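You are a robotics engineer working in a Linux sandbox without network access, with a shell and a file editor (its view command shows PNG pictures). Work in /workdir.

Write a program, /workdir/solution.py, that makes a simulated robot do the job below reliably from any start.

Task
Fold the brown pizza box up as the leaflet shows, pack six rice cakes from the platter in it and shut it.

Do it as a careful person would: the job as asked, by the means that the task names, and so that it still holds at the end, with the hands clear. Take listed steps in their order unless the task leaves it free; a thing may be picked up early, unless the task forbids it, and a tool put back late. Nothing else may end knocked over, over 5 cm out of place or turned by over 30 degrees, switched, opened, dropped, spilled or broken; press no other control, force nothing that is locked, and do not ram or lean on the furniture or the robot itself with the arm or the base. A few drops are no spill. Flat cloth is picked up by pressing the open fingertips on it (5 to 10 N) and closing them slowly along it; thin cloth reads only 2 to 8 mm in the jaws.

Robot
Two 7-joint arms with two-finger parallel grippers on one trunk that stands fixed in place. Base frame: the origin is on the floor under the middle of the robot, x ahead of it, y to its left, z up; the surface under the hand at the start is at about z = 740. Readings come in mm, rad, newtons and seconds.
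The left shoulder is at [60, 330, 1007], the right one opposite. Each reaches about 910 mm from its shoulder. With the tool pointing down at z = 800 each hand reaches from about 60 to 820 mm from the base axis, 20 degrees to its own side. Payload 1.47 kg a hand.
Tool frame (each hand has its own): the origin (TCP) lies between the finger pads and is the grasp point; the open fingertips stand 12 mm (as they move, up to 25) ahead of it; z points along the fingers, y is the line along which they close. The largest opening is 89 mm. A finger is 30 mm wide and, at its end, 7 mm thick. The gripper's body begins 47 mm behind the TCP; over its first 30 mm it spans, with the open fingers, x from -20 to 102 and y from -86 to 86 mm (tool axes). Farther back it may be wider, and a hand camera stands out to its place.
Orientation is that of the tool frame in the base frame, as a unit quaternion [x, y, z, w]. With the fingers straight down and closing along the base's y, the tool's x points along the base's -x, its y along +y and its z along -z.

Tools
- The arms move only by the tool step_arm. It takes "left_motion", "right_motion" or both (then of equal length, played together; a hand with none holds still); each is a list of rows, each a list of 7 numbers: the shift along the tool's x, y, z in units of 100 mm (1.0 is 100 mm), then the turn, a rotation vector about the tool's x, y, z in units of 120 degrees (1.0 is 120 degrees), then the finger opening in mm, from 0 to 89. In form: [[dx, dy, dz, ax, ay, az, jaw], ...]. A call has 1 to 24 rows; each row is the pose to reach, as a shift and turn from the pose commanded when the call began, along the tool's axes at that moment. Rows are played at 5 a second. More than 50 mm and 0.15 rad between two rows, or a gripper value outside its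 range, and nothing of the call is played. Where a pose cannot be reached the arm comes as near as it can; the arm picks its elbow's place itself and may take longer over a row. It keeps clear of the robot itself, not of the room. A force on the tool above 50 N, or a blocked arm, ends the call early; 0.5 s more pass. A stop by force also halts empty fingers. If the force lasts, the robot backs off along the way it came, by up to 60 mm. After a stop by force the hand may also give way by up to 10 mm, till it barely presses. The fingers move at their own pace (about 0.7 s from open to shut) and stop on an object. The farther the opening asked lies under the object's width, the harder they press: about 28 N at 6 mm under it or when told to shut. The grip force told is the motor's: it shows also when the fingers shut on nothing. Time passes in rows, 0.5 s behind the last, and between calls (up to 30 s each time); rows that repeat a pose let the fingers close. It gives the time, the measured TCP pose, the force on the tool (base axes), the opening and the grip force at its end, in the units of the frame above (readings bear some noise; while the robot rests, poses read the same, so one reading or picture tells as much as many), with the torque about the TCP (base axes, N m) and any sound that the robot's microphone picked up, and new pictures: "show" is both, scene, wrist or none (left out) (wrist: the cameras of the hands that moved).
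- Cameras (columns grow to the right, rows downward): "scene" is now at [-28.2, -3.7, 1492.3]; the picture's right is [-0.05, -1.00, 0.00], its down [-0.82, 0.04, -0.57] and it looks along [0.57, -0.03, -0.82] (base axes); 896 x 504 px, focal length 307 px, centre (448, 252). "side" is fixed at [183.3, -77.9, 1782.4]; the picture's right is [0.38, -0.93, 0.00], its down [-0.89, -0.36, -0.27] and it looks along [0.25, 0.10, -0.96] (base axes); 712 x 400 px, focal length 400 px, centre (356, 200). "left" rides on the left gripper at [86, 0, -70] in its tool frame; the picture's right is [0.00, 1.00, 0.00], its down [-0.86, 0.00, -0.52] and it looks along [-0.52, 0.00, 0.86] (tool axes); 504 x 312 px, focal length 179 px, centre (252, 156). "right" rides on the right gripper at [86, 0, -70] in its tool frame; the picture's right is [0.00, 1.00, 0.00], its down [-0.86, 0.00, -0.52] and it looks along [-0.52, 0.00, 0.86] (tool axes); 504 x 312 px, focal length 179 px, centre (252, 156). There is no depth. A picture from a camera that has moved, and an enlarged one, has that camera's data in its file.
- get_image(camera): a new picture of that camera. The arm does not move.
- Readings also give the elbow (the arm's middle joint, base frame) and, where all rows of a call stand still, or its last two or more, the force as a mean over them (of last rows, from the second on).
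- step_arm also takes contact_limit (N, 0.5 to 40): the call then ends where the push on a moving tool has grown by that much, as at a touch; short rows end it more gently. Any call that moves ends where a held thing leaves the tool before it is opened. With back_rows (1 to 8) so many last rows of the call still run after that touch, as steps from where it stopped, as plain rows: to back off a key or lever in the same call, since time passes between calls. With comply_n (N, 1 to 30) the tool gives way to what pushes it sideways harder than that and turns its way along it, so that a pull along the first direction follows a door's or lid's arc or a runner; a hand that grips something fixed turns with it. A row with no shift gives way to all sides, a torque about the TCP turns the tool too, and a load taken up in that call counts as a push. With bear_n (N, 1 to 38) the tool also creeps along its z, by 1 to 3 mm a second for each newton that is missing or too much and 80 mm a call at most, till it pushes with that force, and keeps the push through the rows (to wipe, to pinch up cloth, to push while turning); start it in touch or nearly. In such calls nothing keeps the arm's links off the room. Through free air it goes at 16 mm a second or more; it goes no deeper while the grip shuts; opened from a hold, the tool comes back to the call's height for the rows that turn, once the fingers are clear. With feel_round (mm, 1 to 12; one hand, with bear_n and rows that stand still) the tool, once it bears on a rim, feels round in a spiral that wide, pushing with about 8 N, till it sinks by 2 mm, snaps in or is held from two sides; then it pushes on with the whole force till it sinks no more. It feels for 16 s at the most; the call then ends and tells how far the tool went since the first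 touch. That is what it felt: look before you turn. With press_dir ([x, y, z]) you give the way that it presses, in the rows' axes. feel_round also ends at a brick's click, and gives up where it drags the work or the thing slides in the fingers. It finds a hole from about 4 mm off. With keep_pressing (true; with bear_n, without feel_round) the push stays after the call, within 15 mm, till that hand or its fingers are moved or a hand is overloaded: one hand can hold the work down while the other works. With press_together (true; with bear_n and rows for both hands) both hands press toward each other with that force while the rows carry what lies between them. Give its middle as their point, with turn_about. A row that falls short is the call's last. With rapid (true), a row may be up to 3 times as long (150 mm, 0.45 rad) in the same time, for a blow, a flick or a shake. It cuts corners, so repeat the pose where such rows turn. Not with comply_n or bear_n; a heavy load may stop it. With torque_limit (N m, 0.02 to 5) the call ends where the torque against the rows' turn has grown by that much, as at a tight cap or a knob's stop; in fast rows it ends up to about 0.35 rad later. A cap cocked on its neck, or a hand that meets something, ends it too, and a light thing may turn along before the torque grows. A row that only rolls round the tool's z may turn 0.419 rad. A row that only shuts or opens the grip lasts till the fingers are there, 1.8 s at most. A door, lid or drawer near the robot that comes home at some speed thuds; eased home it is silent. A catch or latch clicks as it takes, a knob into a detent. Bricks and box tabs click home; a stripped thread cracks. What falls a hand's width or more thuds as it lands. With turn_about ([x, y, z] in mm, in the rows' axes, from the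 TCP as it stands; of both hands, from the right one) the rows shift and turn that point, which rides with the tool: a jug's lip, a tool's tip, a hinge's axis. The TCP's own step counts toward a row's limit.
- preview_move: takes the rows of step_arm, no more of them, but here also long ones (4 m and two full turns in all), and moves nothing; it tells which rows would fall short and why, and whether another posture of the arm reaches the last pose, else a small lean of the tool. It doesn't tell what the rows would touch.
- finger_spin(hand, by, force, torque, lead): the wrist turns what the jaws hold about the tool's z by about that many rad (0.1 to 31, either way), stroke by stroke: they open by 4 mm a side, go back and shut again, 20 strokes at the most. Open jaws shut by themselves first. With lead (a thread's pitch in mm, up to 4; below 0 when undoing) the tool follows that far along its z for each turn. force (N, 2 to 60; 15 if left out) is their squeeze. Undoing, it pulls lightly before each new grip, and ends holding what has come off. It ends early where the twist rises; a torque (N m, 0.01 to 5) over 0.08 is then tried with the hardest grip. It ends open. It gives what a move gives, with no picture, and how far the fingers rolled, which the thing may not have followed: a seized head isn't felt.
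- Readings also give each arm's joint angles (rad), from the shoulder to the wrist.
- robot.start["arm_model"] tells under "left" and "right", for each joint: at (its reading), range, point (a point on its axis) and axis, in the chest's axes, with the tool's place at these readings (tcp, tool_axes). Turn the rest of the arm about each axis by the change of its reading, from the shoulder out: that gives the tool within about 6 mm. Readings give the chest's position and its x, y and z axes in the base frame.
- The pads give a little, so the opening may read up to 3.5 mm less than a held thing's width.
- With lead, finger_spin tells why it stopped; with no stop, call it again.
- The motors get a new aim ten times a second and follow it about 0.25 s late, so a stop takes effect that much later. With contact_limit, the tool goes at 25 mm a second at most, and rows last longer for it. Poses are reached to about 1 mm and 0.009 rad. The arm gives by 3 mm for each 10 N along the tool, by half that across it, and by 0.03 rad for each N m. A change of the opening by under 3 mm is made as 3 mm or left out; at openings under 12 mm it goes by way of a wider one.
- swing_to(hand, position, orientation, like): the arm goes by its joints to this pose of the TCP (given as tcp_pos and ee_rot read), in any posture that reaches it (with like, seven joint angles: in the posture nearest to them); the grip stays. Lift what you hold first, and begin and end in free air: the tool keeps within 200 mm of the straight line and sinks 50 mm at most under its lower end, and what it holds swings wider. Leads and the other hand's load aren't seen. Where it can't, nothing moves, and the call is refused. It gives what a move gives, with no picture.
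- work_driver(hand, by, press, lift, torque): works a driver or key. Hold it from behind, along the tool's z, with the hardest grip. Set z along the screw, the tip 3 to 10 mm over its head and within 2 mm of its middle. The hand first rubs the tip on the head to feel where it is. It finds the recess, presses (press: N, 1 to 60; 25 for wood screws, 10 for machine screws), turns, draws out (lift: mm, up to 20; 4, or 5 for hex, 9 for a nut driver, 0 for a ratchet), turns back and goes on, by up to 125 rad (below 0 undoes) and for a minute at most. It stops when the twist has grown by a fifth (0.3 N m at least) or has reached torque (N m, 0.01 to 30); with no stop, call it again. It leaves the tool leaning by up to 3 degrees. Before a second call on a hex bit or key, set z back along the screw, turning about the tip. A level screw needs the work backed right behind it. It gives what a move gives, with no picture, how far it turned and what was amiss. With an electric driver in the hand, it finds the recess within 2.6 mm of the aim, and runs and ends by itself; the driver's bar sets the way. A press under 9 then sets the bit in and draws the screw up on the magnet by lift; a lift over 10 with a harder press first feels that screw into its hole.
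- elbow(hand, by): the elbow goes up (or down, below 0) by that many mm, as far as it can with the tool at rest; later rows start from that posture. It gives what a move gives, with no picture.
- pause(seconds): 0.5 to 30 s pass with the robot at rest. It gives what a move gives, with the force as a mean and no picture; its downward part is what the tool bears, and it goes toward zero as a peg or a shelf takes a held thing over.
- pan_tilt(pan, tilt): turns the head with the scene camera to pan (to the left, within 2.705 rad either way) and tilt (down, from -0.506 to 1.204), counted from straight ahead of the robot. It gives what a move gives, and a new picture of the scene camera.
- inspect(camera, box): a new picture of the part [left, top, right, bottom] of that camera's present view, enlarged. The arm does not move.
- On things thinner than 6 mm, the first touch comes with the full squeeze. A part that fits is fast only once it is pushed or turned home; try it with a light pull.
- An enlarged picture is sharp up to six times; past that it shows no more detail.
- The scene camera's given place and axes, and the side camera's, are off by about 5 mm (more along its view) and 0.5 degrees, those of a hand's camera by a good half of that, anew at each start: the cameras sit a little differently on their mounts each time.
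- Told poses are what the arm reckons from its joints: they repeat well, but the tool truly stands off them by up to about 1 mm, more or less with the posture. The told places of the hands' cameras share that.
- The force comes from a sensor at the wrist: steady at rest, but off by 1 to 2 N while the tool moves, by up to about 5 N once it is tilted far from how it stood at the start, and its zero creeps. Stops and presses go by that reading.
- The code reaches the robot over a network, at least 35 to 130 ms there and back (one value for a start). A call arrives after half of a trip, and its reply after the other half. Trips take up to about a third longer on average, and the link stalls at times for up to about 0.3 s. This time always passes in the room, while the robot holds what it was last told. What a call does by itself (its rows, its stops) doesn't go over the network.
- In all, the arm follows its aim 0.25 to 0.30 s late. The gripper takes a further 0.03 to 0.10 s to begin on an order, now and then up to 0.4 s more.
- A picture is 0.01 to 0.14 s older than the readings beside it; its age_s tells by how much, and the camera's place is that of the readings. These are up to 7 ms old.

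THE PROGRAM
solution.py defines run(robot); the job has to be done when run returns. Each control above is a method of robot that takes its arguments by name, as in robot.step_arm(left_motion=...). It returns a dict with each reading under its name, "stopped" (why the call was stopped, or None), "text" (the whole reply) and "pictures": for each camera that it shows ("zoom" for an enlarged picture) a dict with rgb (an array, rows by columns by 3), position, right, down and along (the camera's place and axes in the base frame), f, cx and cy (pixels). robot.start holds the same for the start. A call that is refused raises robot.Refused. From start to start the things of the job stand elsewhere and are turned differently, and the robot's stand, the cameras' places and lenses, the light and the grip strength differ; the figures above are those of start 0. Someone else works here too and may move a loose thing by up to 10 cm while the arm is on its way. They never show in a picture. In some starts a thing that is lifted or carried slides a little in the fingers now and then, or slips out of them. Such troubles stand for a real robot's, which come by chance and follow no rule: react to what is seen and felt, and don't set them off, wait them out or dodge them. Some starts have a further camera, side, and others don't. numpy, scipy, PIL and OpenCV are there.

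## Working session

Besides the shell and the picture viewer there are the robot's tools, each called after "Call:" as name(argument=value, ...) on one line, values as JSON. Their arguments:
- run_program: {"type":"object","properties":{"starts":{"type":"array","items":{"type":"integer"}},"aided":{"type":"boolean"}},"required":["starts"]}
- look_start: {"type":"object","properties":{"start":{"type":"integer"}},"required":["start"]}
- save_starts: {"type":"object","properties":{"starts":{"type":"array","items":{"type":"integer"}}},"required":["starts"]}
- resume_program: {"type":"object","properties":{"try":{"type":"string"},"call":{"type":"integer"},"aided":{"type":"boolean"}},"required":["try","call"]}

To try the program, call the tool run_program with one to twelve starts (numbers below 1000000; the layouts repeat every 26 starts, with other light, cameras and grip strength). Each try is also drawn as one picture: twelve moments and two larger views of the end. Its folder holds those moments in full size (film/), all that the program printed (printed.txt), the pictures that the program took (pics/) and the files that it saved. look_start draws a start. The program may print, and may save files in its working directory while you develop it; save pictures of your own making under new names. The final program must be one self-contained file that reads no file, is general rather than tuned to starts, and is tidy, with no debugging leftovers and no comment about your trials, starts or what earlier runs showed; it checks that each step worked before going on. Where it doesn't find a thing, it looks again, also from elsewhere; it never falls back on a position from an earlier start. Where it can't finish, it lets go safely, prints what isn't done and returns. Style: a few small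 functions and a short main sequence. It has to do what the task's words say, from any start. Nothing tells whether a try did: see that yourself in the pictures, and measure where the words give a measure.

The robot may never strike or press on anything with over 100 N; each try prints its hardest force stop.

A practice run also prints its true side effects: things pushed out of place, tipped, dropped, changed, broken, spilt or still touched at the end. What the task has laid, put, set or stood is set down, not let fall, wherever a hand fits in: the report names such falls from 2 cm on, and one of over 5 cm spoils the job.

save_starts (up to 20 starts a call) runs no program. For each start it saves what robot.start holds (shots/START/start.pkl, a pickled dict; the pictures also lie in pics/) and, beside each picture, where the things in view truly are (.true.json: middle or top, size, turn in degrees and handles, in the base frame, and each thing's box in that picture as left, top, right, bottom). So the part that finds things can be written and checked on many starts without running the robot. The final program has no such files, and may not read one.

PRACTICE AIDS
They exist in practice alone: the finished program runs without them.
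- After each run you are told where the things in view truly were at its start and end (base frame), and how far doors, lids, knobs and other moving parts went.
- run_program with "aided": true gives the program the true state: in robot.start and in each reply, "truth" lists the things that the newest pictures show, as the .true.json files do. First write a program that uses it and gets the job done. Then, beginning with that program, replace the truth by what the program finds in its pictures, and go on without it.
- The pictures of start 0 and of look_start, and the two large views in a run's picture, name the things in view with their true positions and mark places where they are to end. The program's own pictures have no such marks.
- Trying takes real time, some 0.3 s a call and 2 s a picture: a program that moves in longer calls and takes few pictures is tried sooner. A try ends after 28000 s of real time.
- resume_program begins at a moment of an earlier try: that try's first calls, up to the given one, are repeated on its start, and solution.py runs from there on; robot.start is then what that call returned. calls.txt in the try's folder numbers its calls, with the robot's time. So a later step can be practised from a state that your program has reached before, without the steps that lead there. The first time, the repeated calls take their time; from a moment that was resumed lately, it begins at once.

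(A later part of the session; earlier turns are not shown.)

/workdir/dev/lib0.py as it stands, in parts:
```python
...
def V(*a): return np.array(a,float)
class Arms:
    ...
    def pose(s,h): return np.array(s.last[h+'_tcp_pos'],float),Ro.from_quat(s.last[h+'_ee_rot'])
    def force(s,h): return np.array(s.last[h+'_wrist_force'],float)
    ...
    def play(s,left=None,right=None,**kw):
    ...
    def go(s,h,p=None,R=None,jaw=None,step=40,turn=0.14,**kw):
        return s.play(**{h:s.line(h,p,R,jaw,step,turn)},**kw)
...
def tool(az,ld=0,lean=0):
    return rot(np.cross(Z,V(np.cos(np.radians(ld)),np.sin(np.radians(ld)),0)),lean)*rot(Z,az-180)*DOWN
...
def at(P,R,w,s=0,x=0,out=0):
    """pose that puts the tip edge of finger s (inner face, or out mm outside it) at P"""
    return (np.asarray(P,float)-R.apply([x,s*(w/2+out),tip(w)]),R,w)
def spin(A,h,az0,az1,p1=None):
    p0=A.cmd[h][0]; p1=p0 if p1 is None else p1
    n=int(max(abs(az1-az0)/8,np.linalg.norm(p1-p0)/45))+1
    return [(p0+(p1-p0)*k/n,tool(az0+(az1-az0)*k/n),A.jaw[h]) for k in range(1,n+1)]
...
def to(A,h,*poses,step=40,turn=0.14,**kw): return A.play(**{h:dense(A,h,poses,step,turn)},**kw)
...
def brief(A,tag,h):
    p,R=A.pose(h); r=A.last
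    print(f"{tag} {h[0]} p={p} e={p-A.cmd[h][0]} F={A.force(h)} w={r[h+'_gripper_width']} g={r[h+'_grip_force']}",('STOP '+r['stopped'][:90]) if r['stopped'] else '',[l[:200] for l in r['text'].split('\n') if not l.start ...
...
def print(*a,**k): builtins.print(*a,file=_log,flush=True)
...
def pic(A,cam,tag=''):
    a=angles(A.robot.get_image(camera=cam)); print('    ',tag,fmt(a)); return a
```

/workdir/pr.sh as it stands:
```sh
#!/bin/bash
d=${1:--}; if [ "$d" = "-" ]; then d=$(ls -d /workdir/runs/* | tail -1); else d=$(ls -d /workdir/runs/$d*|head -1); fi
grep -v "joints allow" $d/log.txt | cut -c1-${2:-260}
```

View /workdir/my/s.png

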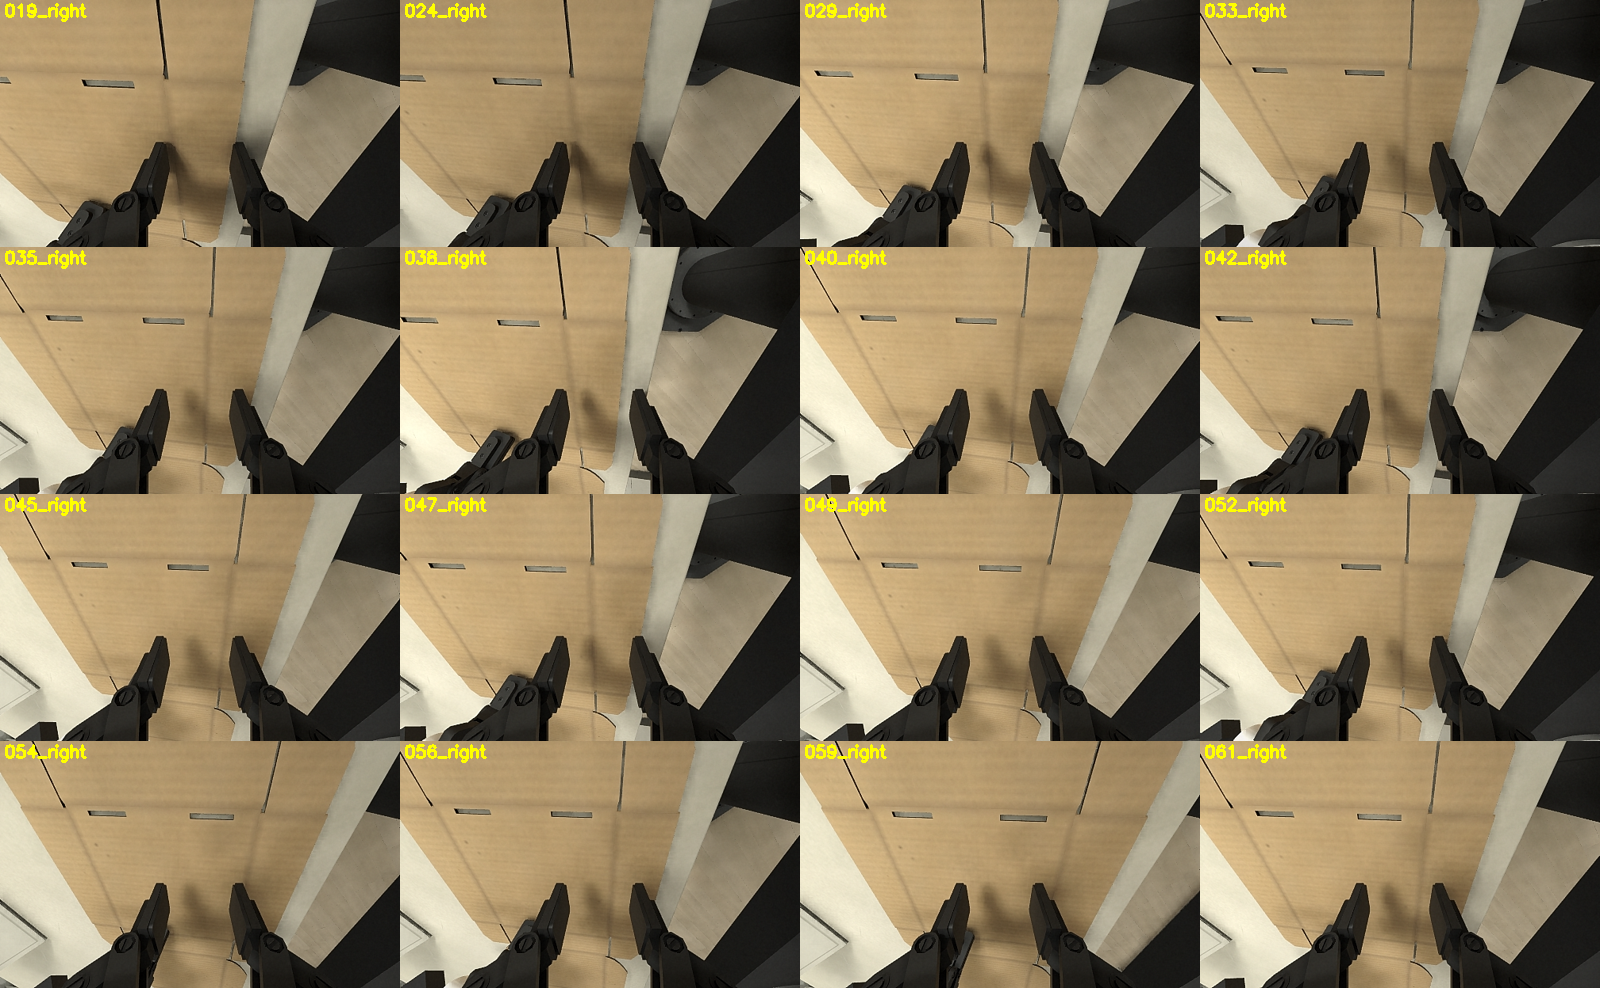

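```bash
cd /workdir; cat > dev/e4.py <<'EOF'
def run(robot):
    A=Arms(robot); A.cams=dict(robot.start['pictures'])
    A.play(right=spin(A,'right',180,90,V(450,-400,900)),left=spin(A,'left',180,180,V(450,300,1000)))
    out=[]
    def probe(tag,P,R,w,s,x,o):
        to(A,'right',at(P+Z*12,R,w,s,x,o))
        to(A,'right',at(P-Z*8,R,w,s,x,o),step=4,contact_limit=2)
        A.go('right',A.cmd['right'][0]-Z*1.0)
        p,Rm=A.pose('right'); n=Rm.inv().apply(-Z)
        print(tag,np.round(n,4).tolist(),round(p[2]-740,2),A.force('right'),A.last['right_gripper_width'])
        out.append((tag,n.tolist(),p[2]-740,A.last['right_gripper_width']))
        to(A,'right',at(P+Z*15,R,w,s,x,o))
    P=V(450,-400,740)
    # az=90: tool x=+Y, tool y=+X
    for a in (0,5,10,20,30,40,50): probe(f'outer{a}',P,tool(90,180,a),0,-1,0,6)
    to(A,'right',at(P+Z*25,tool(90),0))
    for a in (5,10,20,30,45,60): probe(f'narrow{a}',P,tool(90,-90,a),0,0,-14,0)
    to(A,'right',at(P+Z*45,tool(90),0))
    P=V(308,-400,740)
    to(A,'right',at(P+Z*45,tool(90),50,1)); A.go('right')
    for a in (0,5,10,20,30,45): probe(f'inner{a}',P,tool(90,180,a),50,1,0,0)
    json.dump(out,open('sup.json','w'))
EOF
cat dev/lib0.py dev/e4.py > solution.py
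```

```text
(no output)
```

Call:
run_program(starts=[0], aided=true)

```text
start 0: the program ran to its end; ended at 95 s after 81 calls; force stops 0; side effects: none; picture: runs/008_start0/film.png
truly, at the start (base frame, mm): brown pizza box middle [463.0, 117.0, 741.0], turned 0.0 degrees; rice cake middle [500.0, -242.0, 758.0], turned -94.0 degrees; brown pizza box inside top [463.0, 118.0, 743.0], turned 0.0 degrees; rice cake middle [500.0, -168.0, 758.0], turned -94.0 degrees; rice cake middle [575.0, -168.0, 758.0], turned -89.0 degrees; rice cake middle [425.0, -242.0, 758.0], turned -87.0 degrees; rice cake middle [575.0, -242.0, 758.0], turned -89.0 degrees; rice cake middle [425.0, -168.0, 758.0], turned -87.0 degrees; brown pizza box left side middle [352.0, 117.0, 741.0], turned to 0.0 degrees (shut 90.0, open 0.0); platter middle [500.0, -205.0, 746.0], turned -90.0 degrees; brown pizza box left front ear middle [352.0, -1.0, 741.0], turned to -0.0 degrees (shut 90.0, open 0.0); brown pizza box front wall middle [463.0, 0.0, 741.0], turned to -0.0 degrees (shut 90.0, open 0.0); brown pizza box wall top middle [463.0, -29.0, 741.0], turned to -0.0 degrees (shut 90.0, open 0.0); brown pizza box inner wall middle [463.0, -56.0, 741.0], turned to 0.0 degrees (shut 90.0, open 0.0); brown pizza box left back ear middle [352.0, 233.0, 741.0], turned to 0.0 degrees (shut 90.0, open 0.0); brown pizza box back wall middle [463.0, 233.0, 741.0], turned to -0.0 degrees (shut 90.0, open 0.0)
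truly, at the end (base frame, mm): brown pizza box middle [463.0, 117.0, 741.0], turned 0.0 degrees; rice cake middle [500.0, -242.0, 758.0], turned -94.0 degrees; brown pizza box inside top [463.0, 118.0, 743.0], turned 0.0 degrees; rice cake middle [500.0, -168.0, 758.0], turned -94.0 degrees; rice cake middle [575.0, -168.0, 758.0], turned -89.0 degrees; rice cake middle [425.0, -242.0, 758.0], turned -87.0 degrees; rice cake middle [575.0, -242.0, 758.0], turned -89.0 degrees; rice cake middle [425.0, -168.0, 758.0], turned -87.0 degrees; steel cup middle [280.0, -620.0, 779.0], turned 0.0 degrees; brown pizza box lid middle [463.0, 345.0, 741.0], turned to 0.0 degrees (shut 90.0, open 0.0); brown pizza box back wall middle [463.0, 233.0, 741.0], turned to -0.0 degrees (shut 90.0, open 0.0); brown pizza box left lid wing middle [362.0, 348.0, 741.0], turned to 0.0 degrees (shut 90.0, open 0.0); brown pizza box left back ear middle [352.0, 233.0, 741.0], turned to 0.0 degrees (shut 90.0, open 0.0); brown pizza box right lid wing middle [565.0, 348.0, 741.0], turned to 0.0 degrees (shut 90.0, open 0.0); rice bowl middle [420.0, -650.0, 768.0], turned 0.0 degrees; brown pizza box right back ear middle [575.0, 233.0, 741.0], turned to 0.0 degrees (shut 90.0, open 0.0)
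truly, parts that move: brown pizza box left side turns from 90 (shut) to 0 (open) degrees: 0 at the start, 0 to 0 on the way, 0 at the end; brown pizza box left front ear turns from 90 (shut) to 0 (open) degrees: -0 at the start, -0 to -0 on the way, -0 at the end; brown pizza box front wall turns from 90 (shut) to 0 (open) degrees: -0 at the start, -0 to -0 on the way, -0 at the end; brown pizza box wall top turns from 90 (shut) to 0 (open) degrees: -0 at the start, -0 to -0 on the way, -0 at the end; brown pizza box inner wall turns from 90 (shut) to 0 (open) degrees: 0 at the start, 0 to 0 on the way, 0 at the end; brown pizza box left back ear turns from 90 (shut) to 0 (open) degrees: 0 at the start, 0 to 0 on the way, 0 at the end; brown pizza box back wall turns from 90 (shut) to 0 (open) degrees: -0 at the start, -0 to -0 on the way, -0 at the end; brown pizza box lid turns from 90 (shut) to 0 (open) degrees: 0 at the start, 0 to 0 on the way, 0 at the end
```

```bash
cd /workdir; ./pr.sh
```

```text
outer0 [-0.0014, -0.0014, 1.0] 24.2 [-1.   0.1  3.2] 0.0
outer5 [0.0015, -0.0862, 0.9963] 24.4 [-0.8  0.1  3.2] 0.0
outer10 [-0.0015, -0.1733, 0.9849] 24.3 [ 1.2 -0.2  2.3] 0.0
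outer20 [0.0028, -0.3454, 0.9385] 24.0 [-0.3 -0.1  2.4] 0.0
outer30 [-0.0007, -0.5, 0.866] 23.4 [-2.3 -0.4  3.6] 0.0
outer40 [0.004, -0.6445, 0.7646] 22.0 [-1.1 -0.7  2.9] 0.0
outer50 [0.0032, -0.7674, 0.6411] 20.5 [-0.3 -1.1  3.1] 0.0
narrow5 [-0.089, 0.0011, 0.996] 25.4 [-0.8  0.   2.6] 0.0
narrow10 [-0.1677, -0.0069, 0.9858] 26.5 [1.4 0.2 2.2] 0.0
narrow20 [-0.3441, 0.0014, 0.9389] 28.0 [-0.9  0.2  2.5] 0.0
narrow30 [-0.5, 0.0, 0.866] 28.5 [-1.3 -1.3  2.8] 0.0
narrow45 [-0.7071, -0.0002, 0.7071] 27.9 [-1.  -0.3  2.9] 0.0
narrow60 [-0.8659, 0.0044, 0.5003] 25.3 [-2.5 -0.4  3.7] 0.0
inner0 [0.0, -0.0028, 1.0] 22.6 [-0.8 -0.3  2.7] 50.3
inner5 [-0.0042, -0.0862, 0.9963] 20.0 [-0.9  0.3  2.7] 50.3
inner10 [0.0044, -0.176, 0.9844] 17.3 [-1.   0.2  3.2] 50.3
inner20 [0.0005, -0.348, 0.9375] 11.6 [-1.4 -0.2  3.6] 50.3
inner30 [-0.0017, -0.5038, 0.8638] 5.6 [-0.7 -0.8  3.7] 50.8
inner45 [-0.0004, -0.5027, 0.8645] 5.9 [-0.8 -0.8  3.6] 50.8
```

```bash
cd /workdir; cat > dev/e5.py <<'EOF'
def run(robot):
    A=Arms(robot); A.cams=dict(robot.start['pictures'])
    B=V(463.3,116.7,740)
    A.play(left=spin(A,'left',180,360,V(450,250,950)),right=spin(A,'right',180,0,V(380,-150,950)))
    RL=tool(360,60,25)
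    to(A,'left',at(B+V(20,70,30),RL,0))
    to(A,'left',at(B+V(20,70,-5),RL,0),step=5,contact_limit=3)
    A.go('left',A.cmd['left'][0]-Z*10); brief(A,'press','left')
    v=-30
    for name,R,w,s,x,o in [('narrow',tool(0,0,1),0,0,15,0),('outer',tool(-90,0,1),0,-1,0,6)]:
        print(name)
        to(A,'right',at(B+V(-143,v,80),R,w,s,x,o),at(B+V(-143,v,10),R,w,s,x,o))
        for u,z in [(-143,1.5),(-143,0.5),(-139,.5),(-137,.5),(-136,.5),(-135,.5),(-134,.5),(-133,.5)]:
            to(A,'right',at(B+V(u,v,z),R,w,s,x,o)); brief(A,f'{u} {z}','right')
        p=A.cmd['right'][0]
        for th in (2,4,6,10,15,20):
            t=np.radians(th)
            A.go('right',p+V(50*(1-np.cos(t))-1.5*np.sin(t),0,50*np.sin(t)),step=3); brief(A,f'th{th}','right')
        pic(A,'right')
        A.go('right',A.cmd['right'][0]-X*15); pic(A,'right','rel')
        if name=='narrow':
            to(A,'right',at(B+V(-140,v,40),R,w,s,x,o),at(B+V(-110,v,40),R,w,s,x,o),at(B+V(-110,v,3),R,w,s,x,o),at(B+V(-110,v,60),R,w,s,x,o)); pic(A,'right','flat')
EOF
cat dev/lib0.py dev/e5.py > solution.py
```

```text
(no output)
```

Call:
run_program(starts=[0], aided=true)

```text
start 0: the program ran to its end; ended at 43 s after 42 calls; force stops 0; side effects: gift box is still touched; picture: runs/009_start0/film.png
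truly, at the start (base frame, mm): brown pizza box middle [463.0, 117.0, 741.0], turned 0.0 degrees; rice cake middle [500.0, -242.0, 758.0], turned -94.0 degrees; brown pizza box inside top [463.0, 118.0, 743.0], turned 0.0 degrees; rice cake middle [500.0, -168.0, 758.0], turned -94.0 degrees; rice cake middle [575.0, -168.0, 758.0], turned -89.0 degrees; rice cake middle [425.0, -242.0, 758.0], turned -87.0 degrees; rice cake middle [575.0, -242.0, 758.0], turned -89.0 degrees; rice cake middle [425.0, -168.0, 758.0], turned -87.0 degrees; brown pizza box left side middle [352.0, 117.0, 741.0], turned to 0.0 degrees (shut 90.0, open 0.0); platter middle [500.0, -205.0, 746.0], turned -90.0 degrees; brown pizza box left front ear middle [352.0, -1.0, 741.0], turned to -0.0 degrees (shut 90.0, open 0.0); brown pizza box front wall middle [463.0, 0.0, 741.0], turned to -0.0 degrees (shut 90.0, open 0.0); brown pizza box wall top middle [463.0, -29.0, 741.0], turned to -0.0 degrees (shut 90.0, open 0.0); brown pizza box inner wall middle [463.0, -56.0, 741.0], turned to 0.0 degrees (shut 90.0, open 0.0); brown pizza box left back ear middle [352.0, 233.0, 741.0], turned to 0.0 degrees (shut 90.0, open 0.0); brown pizza box back wall middle [463.0, 233.0, 741.0], turned to -0.0 degrees (shut 90.0, open 0.0)
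truly, at the end (base frame, mm): brown pizza box middle [467.0, 116.0, 741.0], turned 0.0 degrees; rice cake middle [500.0, -242.0, 758.0], turned -94.0 degrees; brown pizza box inside top [467.0, 118.0, 743.0], turned 0.0 degrees; rice cake middle [500.0, -168.0, 758.0], turned -94.0 degrees; rice cake middle [575.0, -168.0, 758.0], turned -89.0 degrees; rice cake middle [425.0, -242.0, 758.0], turned -87.0 degrees; rice cake middle [575.0, -242.0, 758.0], turned -89.0 degrees; rice cake middle [425.0, -168.0, 758.0], turned -87.0 degrees; brown pizza box back wall middle [467.0, 233.0, 741.0], turned to 0.0 degrees (shut 90.0, open 0.0); brown pizza box left side middle [356.0, 116.0, 742.0], turned to 1.0 degrees (shut 90.0, open 0.0); brown pizza box right back ear middle [578.0, 233.0, 742.0], turned to 0.0 degrees (shut 90.0, open 0.0); brown pizza box left front ear middle [356.0, -2.0, 742.0], turned to 0.0 degrees (shut 90.0, open 0.0); brown pizza box right side middle [579.0, 117.0, 742.0], turned to 0.0 degrees (shut 90.0, open 0.0); brown pizza box left back ear middle [355.0, 232.0, 742.0], turned to 0.0 degrees (shut 90.0, open 0.0); brown pizza box lid middle [466.0, 345.0, 742.0], turned to -0.0 degrees (shut 90.0, open 0.0); brown pizza box right lid wing middle [568.0, 349.0, 741.0], turned to 0.0 degrees (shut 90.0, open 0.0)
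truly, parts that move: brown pizza box left side turns from 90 (shut) to 0 (open) degrees: 0 at the start, 0 to 4.1 on the way, 1 at the end; brown pizza box left front ear turns from 90 (shut) to 0 (open) degrees: -0 at the start, -0 to -0 on the way, 0 at the end; brown pizza box front wall turns from 90 (shut) to 0 (open) degrees: -0 at the start, -0 to -0 on the way, -0 at the end; brown pizza box wall top turns from 90 (shut) to 0 (open) degrees: -0 at the start, -0 to -0 on the way, -0 at the end; brown pizza box inner wall turns from 90 (shut) to 0 (open) degrees: 0 at the start, 0 to 0 on the way, 0 at the end; brown pizza box left back ear turns from 90 (shut) to 0 (open) degrees: 0 at the start, 0 to 0 on the way, 0 at the end; brown pizza box back wall turns from 90 (shut) to 0 (open) degrees: -0 at the start, -0 to -0 on the way, 0 at the end; brown pizza box lid turns from 90 (shut) to 0 (open) degrees: 0 at the start, 0 to 0 on the way, -0 at the end
```

```bash
cd /workdir; ./pr.sh
```

```text
press l p=[488.7 195.4 767.9] e=[0.3 0.4 8.6] F=[-6.7  0.3 20.2] w=0.0 g=22.4  
narrow
-143 1.5 r p=[305.9  86.6 765.7] e=[ 0.2 -0.1 -0.3] F=[ 0.2  0.1 -0.5] w=0.0 g=22.8  
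-143 0.5 r p=[306.9  86.3 764.7] e=[ 1.2 -0.4 -0.3] F=[ 0.   0.2 -0.6] w=0.0 g=22.9  
-139 0.5 r p=[310.9  86.1 765.1] e=[ 1.2 -0.6  0.1] F=[ 0.   0.1 -0.5] w=0.0 g=23.3  
-137 0.5 r p=[312.5  85.9 764.3] e=[ 0.8 -0.8 -0.7] F=[-0.3 -0.3  0.1] w=0.0 g=22.9  
-136 0.5 r p=[312.7  86.4 764.2] e=[-0.  -0.3 -0.8] F=[-1.6 -1.2  0. ] w=0.0 g=22.9  
-135 0.5 r p=[313.   86.4 764.2] e=[-0.7 -0.3 -0.8] F=[-3.  -1.   0.2] w=0.0 g=22.1  
-134 0.5 r p=[313.7  86.4 764. ] e=[-1.  -0.3 -1. ] F=[-3.9 -1.1  0.5] w=0.0 g=21.9  
-133 0.5 r p=[314.1  86.3 764. ] e=[-1.6 -0.4 -1. ] F=[-4.5 -1.2  0.7] w=0.0 g=22.1  
th2 r p=[314.4  85.9 765.4] e=[-1.3 -0.8 -1.3] F=[-3.   0.  -0.9] w=0.0 g=22.2  
th4 r p=[314.7  85.9 766.3] e=[-1.  -0.8 -2.1] F=[-3.  -0.9 -1.3] w=0.0 g=22.1  
th6 r p=[315.2  85.9 768.9] e=[-0.6 -0.8 -1.3] F=[-3.1  0.  -0.8] w=0.0 g=21.6  
th10 r p=[316.7  86.6 773.7] e=[ 0.5 -0.1  0.1] F=[ 0.1 -0.1 -0.1] w=0.0 g=22.9  
th15 r p=[317.3  86.7 777.6] e=[ 0.3  0.  -0.3] F=[-0.2  0.  -0.4] w=0.0 g=22.7  
th20 r p=[318.6  86.4 782.2] e=[ 0.4 -0.3  0.1] F=[ 0.4 -0.2 -0.3] w=0.0 g=22.2  
      BW=0 LID=-0 box=([467.0, 117.0, 741.0], 0.0, 0) fBE=0 fS=0 fW=0 nBE=0 nFE=0 nS=1
     rel BW=0 LID=-0 box=([467.0, 117.0, 741.0], 0.0, 0) fBE=0 fS=0 fW=0 nBE=0 nFE=0 nS=1
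     flat BW=0 LID=-0 box=([467.0, 117.0, 741.0], 0.0, 0) fBE=0 fS=0 fW=0 nBE=0 nFE=0 nS=1
outer
-143 1.5 r p=[315.5  86.4 764.9] e=[ 0.8 -0.3 -0.9] F=[0.3 0.1 0.1] w=0.0 g=22.8  
-143 0.5 r p=[315.1  86.3 764.2] e=[ 0.4 -0.4 -0.6] F=[-0.2  0.   0. ] w=0.0 g=22.9  
-139 0.5 r p=[319.1  85.9 764. ] e=[ 0.4 -0.8 -0.8] F=[-0.2  0.4 -0.2] w=0.0 g=23.0  
-137 0.5 r p=[321.1  86.8 764.2] e=[ 0.4  0.1 -0.6] F=[ 0.  -0.1 -0.1] w=0.0 g=22.5  
-136 0.5 r p=[321.9  86.5 764.4] e=[ 0.2 -0.2 -0.4] F=[ 0.1 -0.2 -0.1] w=0.0 g=22.6  
-135 0.5 r p=[323.2  86.5 764.6] e=[ 0.5 -0.2 -0.2] F=[-0.1 -0.3 -0.4] w=0.0 g=22.4  
-134 0.5 r p=[324.   86.6 763.9] e=[ 0.3 -0.1 -0.9] F=[-1.2 -0.1 -0.1] w=0.0 g=22.4  
-133 0.5 r p=[324.2  86.6 763.9] e=[-0.5 -0.1 -0.9] F=[-2.2  0.  -0.3] w=0.0 g=22.7  
th2 r p=[324.4  86.1 765.3] e=[-0.3 -0.6 -1.2] F=[-2.2  0.  -1.2] w=0.0 g=22.7  
th4 r p=[324.5  86.1 767. ] e=[-0.2 -0.6 -1.3] F=[-2.5 -0.1 -1.1] w=0.0 g=23.5  
th6 r p=[326.   87.1 769.7] e=[ 1.2  0.4 -0.3] F=[ 0.3 -0.2 -0.4] w=0.0 g=22.6  
th10 r p=[326.3  86.5 772.7] e=[ 1.1 -0.2 -0.8] F=[ 0.2  0.1 -0.2] w=0.0 g=22.7  
th15 r p=[326.7  86.2 777.4] e=[ 0.7 -0.5 -0.3] F=[ 0.  -0.1 -0.1] w=0.0 g=22.6  
th20 r p=[327.9  86.5 781.9] e=[ 0.7 -0.2 -0. ] F=[-0.3  0.1 -0.3] w=0.0 g=22.9  
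      BW=0 FW=-0 LID=-0 box=([467.0, 116.0, 741.0], 0.0, 0) fBE=0 fS=0 nBE=0 nFE=0 nS=1
     rel BW=0 LID=-0 box=([467.0, 116.0, 741.0], 0.0, 0) fBE=0 fS=0 fW=0 nBE=0 nFE=0 nS=1
```

```bash
cd /workdir; cat >> dev/lib0.py <<'EOF'
def hold(A,h,P,R,N=25,w=0):
    to(A,h,at(P+Z*25,R,w))
    to(A,h,at(P-Z*8,R,w),step=5,contact_limit=3)
    p=A.cmd[h][0]; A.go(h,p-Z*N/2.4/2,step=3); brief(A,'press',h)
    for i in range(3):
        F=A.force(h); A.go(h,A.cmd[h][0]+V(F[0]/5,F[1]/5,(F[2]-N)/2.6),step=3); brief(A,'press',h)
EOF
cat > dev/e5.py <<'EOF'
def run(robot):
    A=Arms(robot); A.cams=dict(robot.start['pictures'])
    B=V(463.3,116.7,740)
    A.play(left=spin(A,'left',180,360,V(450,250,950)),right=spin(A,'right',180,0,V(380,-150,950)))
    RL=tool(360,60,25)
    hold(A,'left',B+V(20,70,3),RL)
    v=-30
    for name,R,w,s,x,o in [('narrow',tool(0,0,1),0,0,15,0)]:
        to(A,'right',at(B+V(-143,v,80),R,w,s,x,o),at(B+V(-143,v,10),R,w,s,x,o))
        to(A,'right',at(B+V(-143,v,0.8),R,w,s,x,o))
        for u in np.arange(-137,-125,1.5):
            to(A,'right',at(B+V(u,v,0.8),R,w,s,x,o)); brief(A,f'{u}','right')
            if A.force('right')[0]<-8: break
        brief(A,'','left')
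        p=A.cmd['right'][0]
        arc=lambda th:(p+V(50*(1-np.cos(np.radians(th)))-1.5*np.sin(np.radians(th)),0,50*np.sin(np.radians(th))),R,0)
        for ths in ((3,6,10),(15,20),(25,30),(35,40,45)):
            A.play(right=[arc(t) for t in ths]); brief(A,f'th{ths}','right'); pic(A,'right')
        A.go('right',A.cmd['right'][0]-X*25); pic(A,'right','rel')
        def face(th,r=40):
            t=np.radians(th)
            return at(B+V(-86.5-r*np.cos(t)-1.5*np.sin(t),v,1.5+r*np.sin(t)-1.5*np.cos(t)),R,w,s,x,o)
        for th in (60,75,90,105,120,135):
            t=np.radians(th)
            to(A,'right',face(th,48 if th<90 else 40),step=5); brief(A,f'th{th}','right')
            pic(A,'right',f'at{th}')
            p=A.cmd['right'][0]
            A.go('right',p+V(-35,0,-10 if th<100 else 0),step=8)
            pic(A,'right',f'rel{th}')
        robot.pause(seconds=20); pic(A,'right','later')
EOF
cat dev/lib0.py dev/e5.py > solution.py
```

```text
(no output)
```

Call:
run_program(starts=[0], aided=true)

```text
start 0: the program ran to its end; ended at 75 s after 53 calls; force stops 0; side effects: gift box is still touched; picture: runs/010_start0/film.png
truly, at the start (base frame, mm): brown pizza box middle [463.0, 117.0, 741.0], turned 0.0 degrees; rice cake middle [500.0, -242.0, 758.0], turned -94.0 degrees; brown pizza box inside top [463.0, 118.0, 743.0], turned 0.0 degrees; rice cake middle [500.0, -168.0, 758.0], turned -94.0 degrees; rice cake middle [575.0, -168.0, 758.0], turned -89.0 degrees; rice cake middle [425.0, -242.0, 758.0], turned -87.0 degrees; rice cake middle [575.0, -242.0, 758.0], turned -89.0 degrees; rice cake middle [425.0, -168.0, 758.0], turned -87.0 degrees; brown pizza box left side middle [352.0, 117.0, 741.0],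 turned to 0.0 degrees (shut 90.0, open 0.0); platter middle [500.0, -205.0, 746.0], turned -90.0 degrees; brown pizza box left front ear middle [352.0, -1.0, 741.0], turned to -0.0 degrees (shut 90.0, open 0.0); brown pizza box front wall middle [463.0, 0.0, 741.0], turned to -0.0 degrees (shut 90.0, open 0.0); brown pizza box wall top middle [463.0, -29.0, 741.0], turned to -0.0 degrees (shut 90.0, open 0.0); brown pizza box inner wall middle [463.0, -56.0, 741.0], turned to 0.0 degrees (shut 90.0, open 0.0); brown pizza box left back ear middle [352.0, 233.0, 741.0], turned to 0.0 degrees (shut 90.0, open 0.0); brown pizza box back wall middle [463.0, 233.0, 741.0], turned to -0.0 degrees (shut 90.0, open 0.0)
truly, at the end (base frame, mm): brown pizza box middle [469.0, 117.0, 741.0], turned 1.0 degrees; rice cake middle [500.0, -242.0, 758.0], turned -94.0 degrees; brown pizza box inside top [469.0, 119.0, 743.0], turned 1.0 degrees; rice cake middle [500.0, -168.0, 758.0], turned -94.0 degrees; rice cake middle [575.0, -168.0, 758.0], turned -89.0 degrees; rice cake middle [425.0, -242.0, 758.0], turned -87.0 degrees; rice cake middle [575.0, -242.0, 758.0], turned -89.0 degrees; rice cake middle [425.0, -168.0, 758.0], turned -87.0 degrees; brown pizza box back wall middle [466.0, 234.0, 741.0], turned to 0.0 degrees (shut 90.0, open 0.0); brown pizza box left side middle [357.0, 115.0, 742.0], turned to 0.5 degrees (shut 90.0, open 0.0); brown pizza box right back ear middle [578.0, 235.0, 742.0], turned to 0.0 degrees (shut 90.0, open 0.0); brown pizza box left front ear middle [360.0, -3.0, 742.0], turned to 0.0 degrees (shut 90.0, open 0.0); brown pizza box right side middle [580.0, 119.0, 742.0], turned to 0.0 degrees (shut 90.0, open 0.0); brown pizza box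 left back ear middle [355.0, 231.0, 742.0], turned to 0.0 degrees (shut 90.0, open 0.0); brown pizza box lid middle [464.0, 345.0, 742.0], turned to -0.0 degrees (shut 90.0, open 0.0); brown pizza box front wall middle [471.0, 0.0, 742.0], turned to 0.0 degrees (shut 90.0, open 0.0)
truly, parts that move: brown pizza box left side turns from 90 (shut) to 0 (open) degrees: 0 at the start, 0 to 0.5 on the way, 0.5 at the end; brown pizza box left front ear turns from 90 (shut) to 0 (open) degrees: -0 at the start, -0 to -0 on the way, 0 at the end; brown pizza box front wall turns from 90 (shut) to 0 (open) degrees: -0 at the start, -0 to -0 on the way, 0 at the end; brown pizza box wall top turns from 90 (shut) to 0 (open) degrees: -0 at the start, -0 to -0 on the way, -0 at the end; brown pizza box inner wall turns from 90 (shut) to 0 (open) degrees: 0 at the start, 0 to 0 on the way, 0 at the end; brown pizza box left back ear turns from 90 (shut) to 0 (open) degrees: 0 at the start, 0 to 0 on the way, 0 at the end; brown pizza box back wall turns from 90 (shut) to 0 (open) degrees: -0 at the start, -0 to -0 on the way, 0 at the end; brown pizza box lid turns from 90 (shut) to 0 (open) degrees: 0 at the start, 0 to 0 on the way, -0 at the end
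```

```bash
cd /workdir; ./pr.sh
```

```text
press l p=[488.6 195.4 768. ] e=[-0.3 -0.1  3.8] F=[-2.7  0.5 10. ] w=0.0 g=22.9  
press l p=[488.6 195.5 767.6] e=[ 0.2 -0.1  9.2] F=[-8.3  2.  22.8] w=0.0 g=23.0  
press l p=[488.6 195.6 767.6] e=[ 1.9 -0.4 10. ] F=[-4.6 -0.2 21. ] w=0.0 g=22.4  
press l p=[488.6 195.6 767.5] e=[ 2.8 -0.4 11.5] F=[-4.8 -0.1 24.6] w=0.0 g=22.9  
-137.0 r p=[312.3  86.8 766.2] e=[0.6 0.1 0.9] F=[-0.5  0.   0.1] w=0.0 g=22.7  
-135.5 r p=[312.4  86.8 766.2] e=[-0.8  0.1  0.9] F=[-2.6 -0.1  0.1] w=0.0 g=21.6  
-134.0 r p=[312.7  86.5 765.8] e=[-2.  -0.2  0.5] F=[-3.8 -0.1  0. ] w=0.0 g=21.9  
-132.5 r p=[313.   86.7 765.3] e=[-3.2  0.   0. ] F=[-6.5 -1.1  2.1] w=0.0 g=22.4  
-131.0 r p=[315.   85.8 765.2] e=[-2.7 -0.9 -0.1] F=[-5.6 -0.6  0.4] w=0.0 g=22.2  
-129.5 r p=[315.2  85.8 765. ] e=[-4.  -0.9 -0.3] F=[-6.9 -1.6  2.4] w=0.0 g=22.6  
-128.0 r p=[316.6  85.6 765.2] e=[-4.1 -1.1 -0.1] F=[-7.9 -1.7  1.5] w=0.0 g=21.4  
-126.5 r p=[317.2  85.8 765.4] e=[-5.  -0.9  0.1] F=[-9.3 -3.7  2.6] w=0.0 g=21.8  
 l p=[491.7 196.5 767.8] e=[ 5.9  0.5 11.8] F=[ 0.5 -0.1 21.3] w=0.0 g=22.7  
th(3, 6, 10) r p=[322.5  86.8 774.1] e=[-0.2  0.1  0.2] F=[-0.3 -0.2 -0.2] w=0.0 g=22.5  
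      BW=0 LID=-0 box=([469.0, 117.0, 741.0], 1.0, 0) fBE=0 fS=0 fW=0 nBE=0 nFE=0 nS=0
th(15, 20) r p=[325.2  86.4 782.6] e=[ 0.5 -0.3  0.2] F=[-0.3  0.3  0. ] w=0.0 g=22.6  
      BW=0 LID=-0 box=([469.0, 117.0, 741.0], 1.0, 0) fBE=0 fS=0 fW=0 nBE=0 nFE=0 nS=0
th(25, 30) r p=[328.2  86.5 791. ] e=[ 0.  -0.2  0.7] F=[ 0.1 -0.1 -0.2] w=0.0 g=22.5  
      BW=0 LID=-0 box=([469.0, 117.0, 741.0], 1.0, 0) fBE=0 fS=0 fW=0 nBE=0 nFE=0 nS=0
th(35, 40, 45) r p=[337.   86.6 800.6] e=[ 1.2 -0.1 -0. ] F=[ 0.2 -0.3 -0.2] w=0.0 g=23.1  
      BW=0 FW=0 LID=-0 box=([469.0, 117.0, 741.0], 1.0, 0) fBE=0 fS=0 nBE=0 nFE=0 nS=0
     rel BW=0 LID=-0 box=([469.0, 117.0, 741.0], 1.0, 0) fBE=0 fS=0 fW=0 nBE=0 nFE=0 nS=0
th60 r p=[337.7  86.6 807.3] e=[ 0.8 -0.1  0.5] F=[ 0.  -0.2 -0.2] w=0.0 g=22.7  
     at60 BW=0 FW=0 LID=-0 box=([469.0, 117.0, 741.0], 1.0, 0) fBE=0 fS=0 nBE=0 nFE=0 nS=0
     rel60 BW=0 LID=-0 box=([469.0, 117.0, 741.0], 1.0, 0) fBE=0 fS=0 fW=0 nBE=0 nFE=0 nS=0
th75 r p=[349.1  86.7 812.1] e=[0.7 0.  0.2] F=[ 0.  -0.1 -0.4] w=0.0 g=22.5  
     at75 BW=0 FW=0 LID=-0 box=([469.0, 117.0, 741.0], 1.0, 0) fBE=0 fS=0 nBE=0 nFE=0 nS=0
     rel75 BW=0 LID=-0 box=([469.0, 117.0, 741.0], 1.0, 0) fBE=0 fS=0 fW=0 nBE=0 nFE=0 nS=0
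th90 r p=[361.5  86.3 806.1] e=[ 0.8 -0.4  0.1] F=[ 0.1 -0.4 -0.2] w=0.0 g=23.1  
     at90 BW=0 FW=0 LID=-0 box=([469.0, 117.0, 741.0], 1.0, 0) fBE=0 fS=0 nBE=0 nFE=0 nS=0
     rel90 BW=0 LID=-0 box=([469.0, 117.0, 741.0], 1.0, 0) fBE=0 fS=0 fW=0 nBE=0 nFE=0 nS=0
th105 r p=[372.   86.7 804.7] e=[ 0.9  0.  -0.3] F=[ 0.1 -0.3 -0.1] w=0.0 g=22.9  
     at105 BW=0 FW=0 LID=-0 box=([469.0, 117.0, 741.0], 1.0, 0) fBE=0 fS=0 nBE=0 nFE=0 nS=0
     rel105 BW=0 FW=0 LID=-0 box=([469.0, 117.0, 741.0], 1.0, 0) fBE=0 fS=0 nBE=0 nFE=0 nS=0
th120 r p=[381.5  86.5 801.7] e=[ 0.6 -0.2  0.4] F=[ 0.3  0.3 -0.3] w=0.0 g=23.0  
     at120 BW=0 FW=0 LID=-0 box=([469.0, 117.0, 741.0], 1.0, 0) fBE=0 fS=0 nBE=0 nFE=0 nS=0
     rel120 BW=0 FW=0 LID=-0 box=([469.0, 117.0, 741.0], 1.0, 0) fBE=0 fS=0 nBE=0 nFE=0 nS=0
th135 r p=[390.1  86.3 795.3] e=[ 0.7 -0.4 -0. ] F=[ 0.  -0.1 -0.3] w=0.0 g=23.0  
     at135 BW=0 FW=0 WT=-0 box=([469.0, 117.0, 741.0], 1.0, 0) fBE=0 fS=0 nBE=0 nFE=0 nS=0
     rel135 BW=0 FW=0 LID=-0 box=([469.0, 117.0, 741.0], 1.0, 0) fBE=0 fS=0 nBE=0 nFE=0 nS=0
     later BW=0 FW=0 LID=-0 box=([469.0, 117.0, 741.0], 1.0, 0) fBE=0 fS=0 nBE=0 nFE=0 nS=0
```

```bash
cd /workdir; cat > dev/e6.py <<'EOF'
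def run(robot):
    A=Arms(robot); A.cams=dict(robot.start['pictures'])
    B=V(463.3,116.7,740)
    A.play(left=spin(A,'left',180,360,V(450,250,950)),right=spin(A,'right',180,0,V(380,-150,950)))
    RL=tool(360,60,25)
    hold(A,'left',B+V(20,70,3),RL,30)
    v=-10
    N_=(tool(0,0,1),0,0,15,0); O_=(tool(-90,0,1),0,-1,0,6); I_=(tool(-90,180,7),50,1,0,0)
    for name,(R,w,s,x,o),pre,dz in [('narrow',N_,3,2),('narrow',N_,6,1.5),('narrow',N_,4,7),('outer',O_,3,7),('outer',O_,6,1.5),('inner',I_,4,2)]:
        print(name,pre,dz)
        to(A,'right',at(B+V(-141,v,30),R,w,s,x,o),at(B+V(-141,v,6),R,w,s,x,o))
        to(A,'right',at(B+V(-141,v,0),R,w,s,x,o),step=3); brief(A,'down','right')
        for u in np.arange(-137,-122,1.2):
            to(A,'right',at(B+V(u,v,0),R,w,s,x,o))
            if A.force('right')[0]<-pre: break
        brief(A,f'{u}','right')
        p=A.cmd['right'][0]
        for z in np.arange(dz,15,dz):
            A.go('right',p+V(50-np.sqrt(2500-z*z),0,z)); brief(A,f'  z{z}','right')
            if abs(A.force('right')[0])<0.7: break
        a=pic(A,'right')
        A.go('right',A.cmd['right'][0]-X*15)
        if a['nS']>2:
            pic(A,'right','rel')
            to(A,'right',at(B+V(-145,v,40),R,w,s,x,o),at(B+V(-120,v,40),R,w,s,x,o),at(B+V(-120,v,2),R,w,s,x,o),at(B+V(-120,v,40),R,w,s,x,o)); a=pic(A,'right','flat')
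        B[:2]=a['box'][0][:2]
EOF
cat dev/lib0.py dev/e6.py > solution.py
```

```text
(no output)
```

Call:
run_program(starts=[0], aided=true)

```text
start 0: the program ran to its end; ended at 75 s after 77 calls; force stops 0; side effects: gift box is still touched; picture: runs/011_start0/film.png
truly, at the start (base frame, mm): brown pizza box middle [463.0, 117.0, 741.0], turned 0.0 degrees; rice cake middle [500.0, -242.0, 758.0], turned -94.0 degrees; brown pizza box inside top [463.0, 118.0, 743.0], turned 0.0 degrees; rice cake middle [500.0, -168.0, 758.0], turned -94.0 degrees; rice cake middle [575.0, -168.0, 758.0], turned -89.0 degrees; rice cake middle [425.0, -242.0, 758.0], turned -87.0 degrees; rice cake middle [575.0, -242.0, 758.0], turned -89.0 degrees; rice cake middle [425.0, -168.0, 758.0], turned -87.0 degrees; brown pizza box left side middle [352.0, 117.0, 741.0], turned to 0.0 degrees (shut 90.0, open 0.0); platter middle [500.0, -205.0, 746.0], turned -90.0 degrees; brown pizza box left front ear middle [352.0, -1.0, 741.0], turned to -0.0 degrees (shut 90.0, open 0.0); brown pizza box front wall middle [463.0, 0.0, 741.0], turned to -0.0 degrees (shut 90.0, open 0.0); brown pizza box wall top middle [463.0, -29.0, 741.0], turned to -0.0 degrees (shut 90.0, open 0.0); brown pizza box inner wall middle [463.0, -56.0, 741.0], turned to 0.0 degrees (shut 90.0, open 0.0); brown pizza box left back ear middle [352.0, 233.0, 741.0], turned to 0.0 degrees (shut 90.0, open 0.0); brown pizza box back wall middle [463.0, 233.0, 741.0], turned to -0.0 degrees (shut 90.0, open 0.0)
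truly, at the end (base frame, mm): brown pizza box middle [468.0, 116.0, 741.0], turned 1.0 degrees; rice cake middle [500.0, -242.0, 758.0], turned -94.0 degrees; brown pizza box inside top [468.0, 118.0, 743.0], turned 1.0 degrees; rice cake middle [500.0, -168.0, 758.0], turned -94.0 degrees; rice cake middle [575.0, -168.0, 758.0], turned -89.0 degrees; rice cake middle [425.0, -242.0, 758.0], turned -87.0 degrees; rice cake middle [575.0, -242.0, 758.0], turned -89.0 degrees; rice cake middle [425.0, -168.0, 758.0], turned -87.0 degrees; brown pizza box left side middle [357.0, 115.0, 742.0], turned to 0.2 degrees (shut 90.0, open 0.0); brown pizza box back wall middle [467.0, 233.0, 741.0], turned to 0.0 degrees (shut 90.0, open 0.0); brown pizza box right back ear middle [578.0, 233.0, 742.0], turned to 0.0 degrees (shut 90.0, open 0.0); brown pizza box left front ear middle [358.0, -3.0, 742.0], turned to -0.0 degrees (shut 90.0, open 0.0); brown pizza box right side middle [580.0, 117.0, 742.0], turned to 0.0 degrees (shut 90.0, open 0.0); brown pizza box left back ear middle [355.0, 231.0, 742.0], turned to 0.0 degrees (shut 90.0, open 0.0); brown pizza box lid middle [465.0, 344.0, 742.0], turned to -0.0 degrees (shut 90.0, open 0.0); brown pizza box front wall middle [470.0, -1.0, 742.0], turned to -0.0 degrees (shut 90.0, open 0.0)
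truly, parts that move: brown pizza box left side turns from 90 (shut) to 0 (open) degrees: 0 at the start, 0 to 7.2 on the way, 0.2 at the end; brown pizza box left front ear turns from 90 (shut) to 0 (open) degrees: -0 at the start, -0 to -0 on the way, -0 at the end; brown pizza box front wall turns from 90 (shut) to 0 (open) degrees: -0 at the start, -0 to -0 on the way, -0 at the end; brown pizza box wall top turns from 90 (shut) to 0 (open) degrees: -0 at the start, -0 to -0 on the way, -0 at the end; brown pizza box inner wall turns from 90 (shut) to 0 (open) degrees: 0 at the start, 0 to 0 on the way, 0 at the end; brown pizza box left back ear turns from 90 (shut) to 0 (open) degrees: 0 at the start, 0 to 0 on the way, 0 at the end; brown pizza box back wall turns from 90 (shut) to 0 (open) degrees: -0 at the start, -0 to -0 on the way, 0 at the end; brown pizza box lid turns from 90 (shut) to 0 (open) degrees: 0 at the start, 0 to 0 on the way, -0 at the end
```

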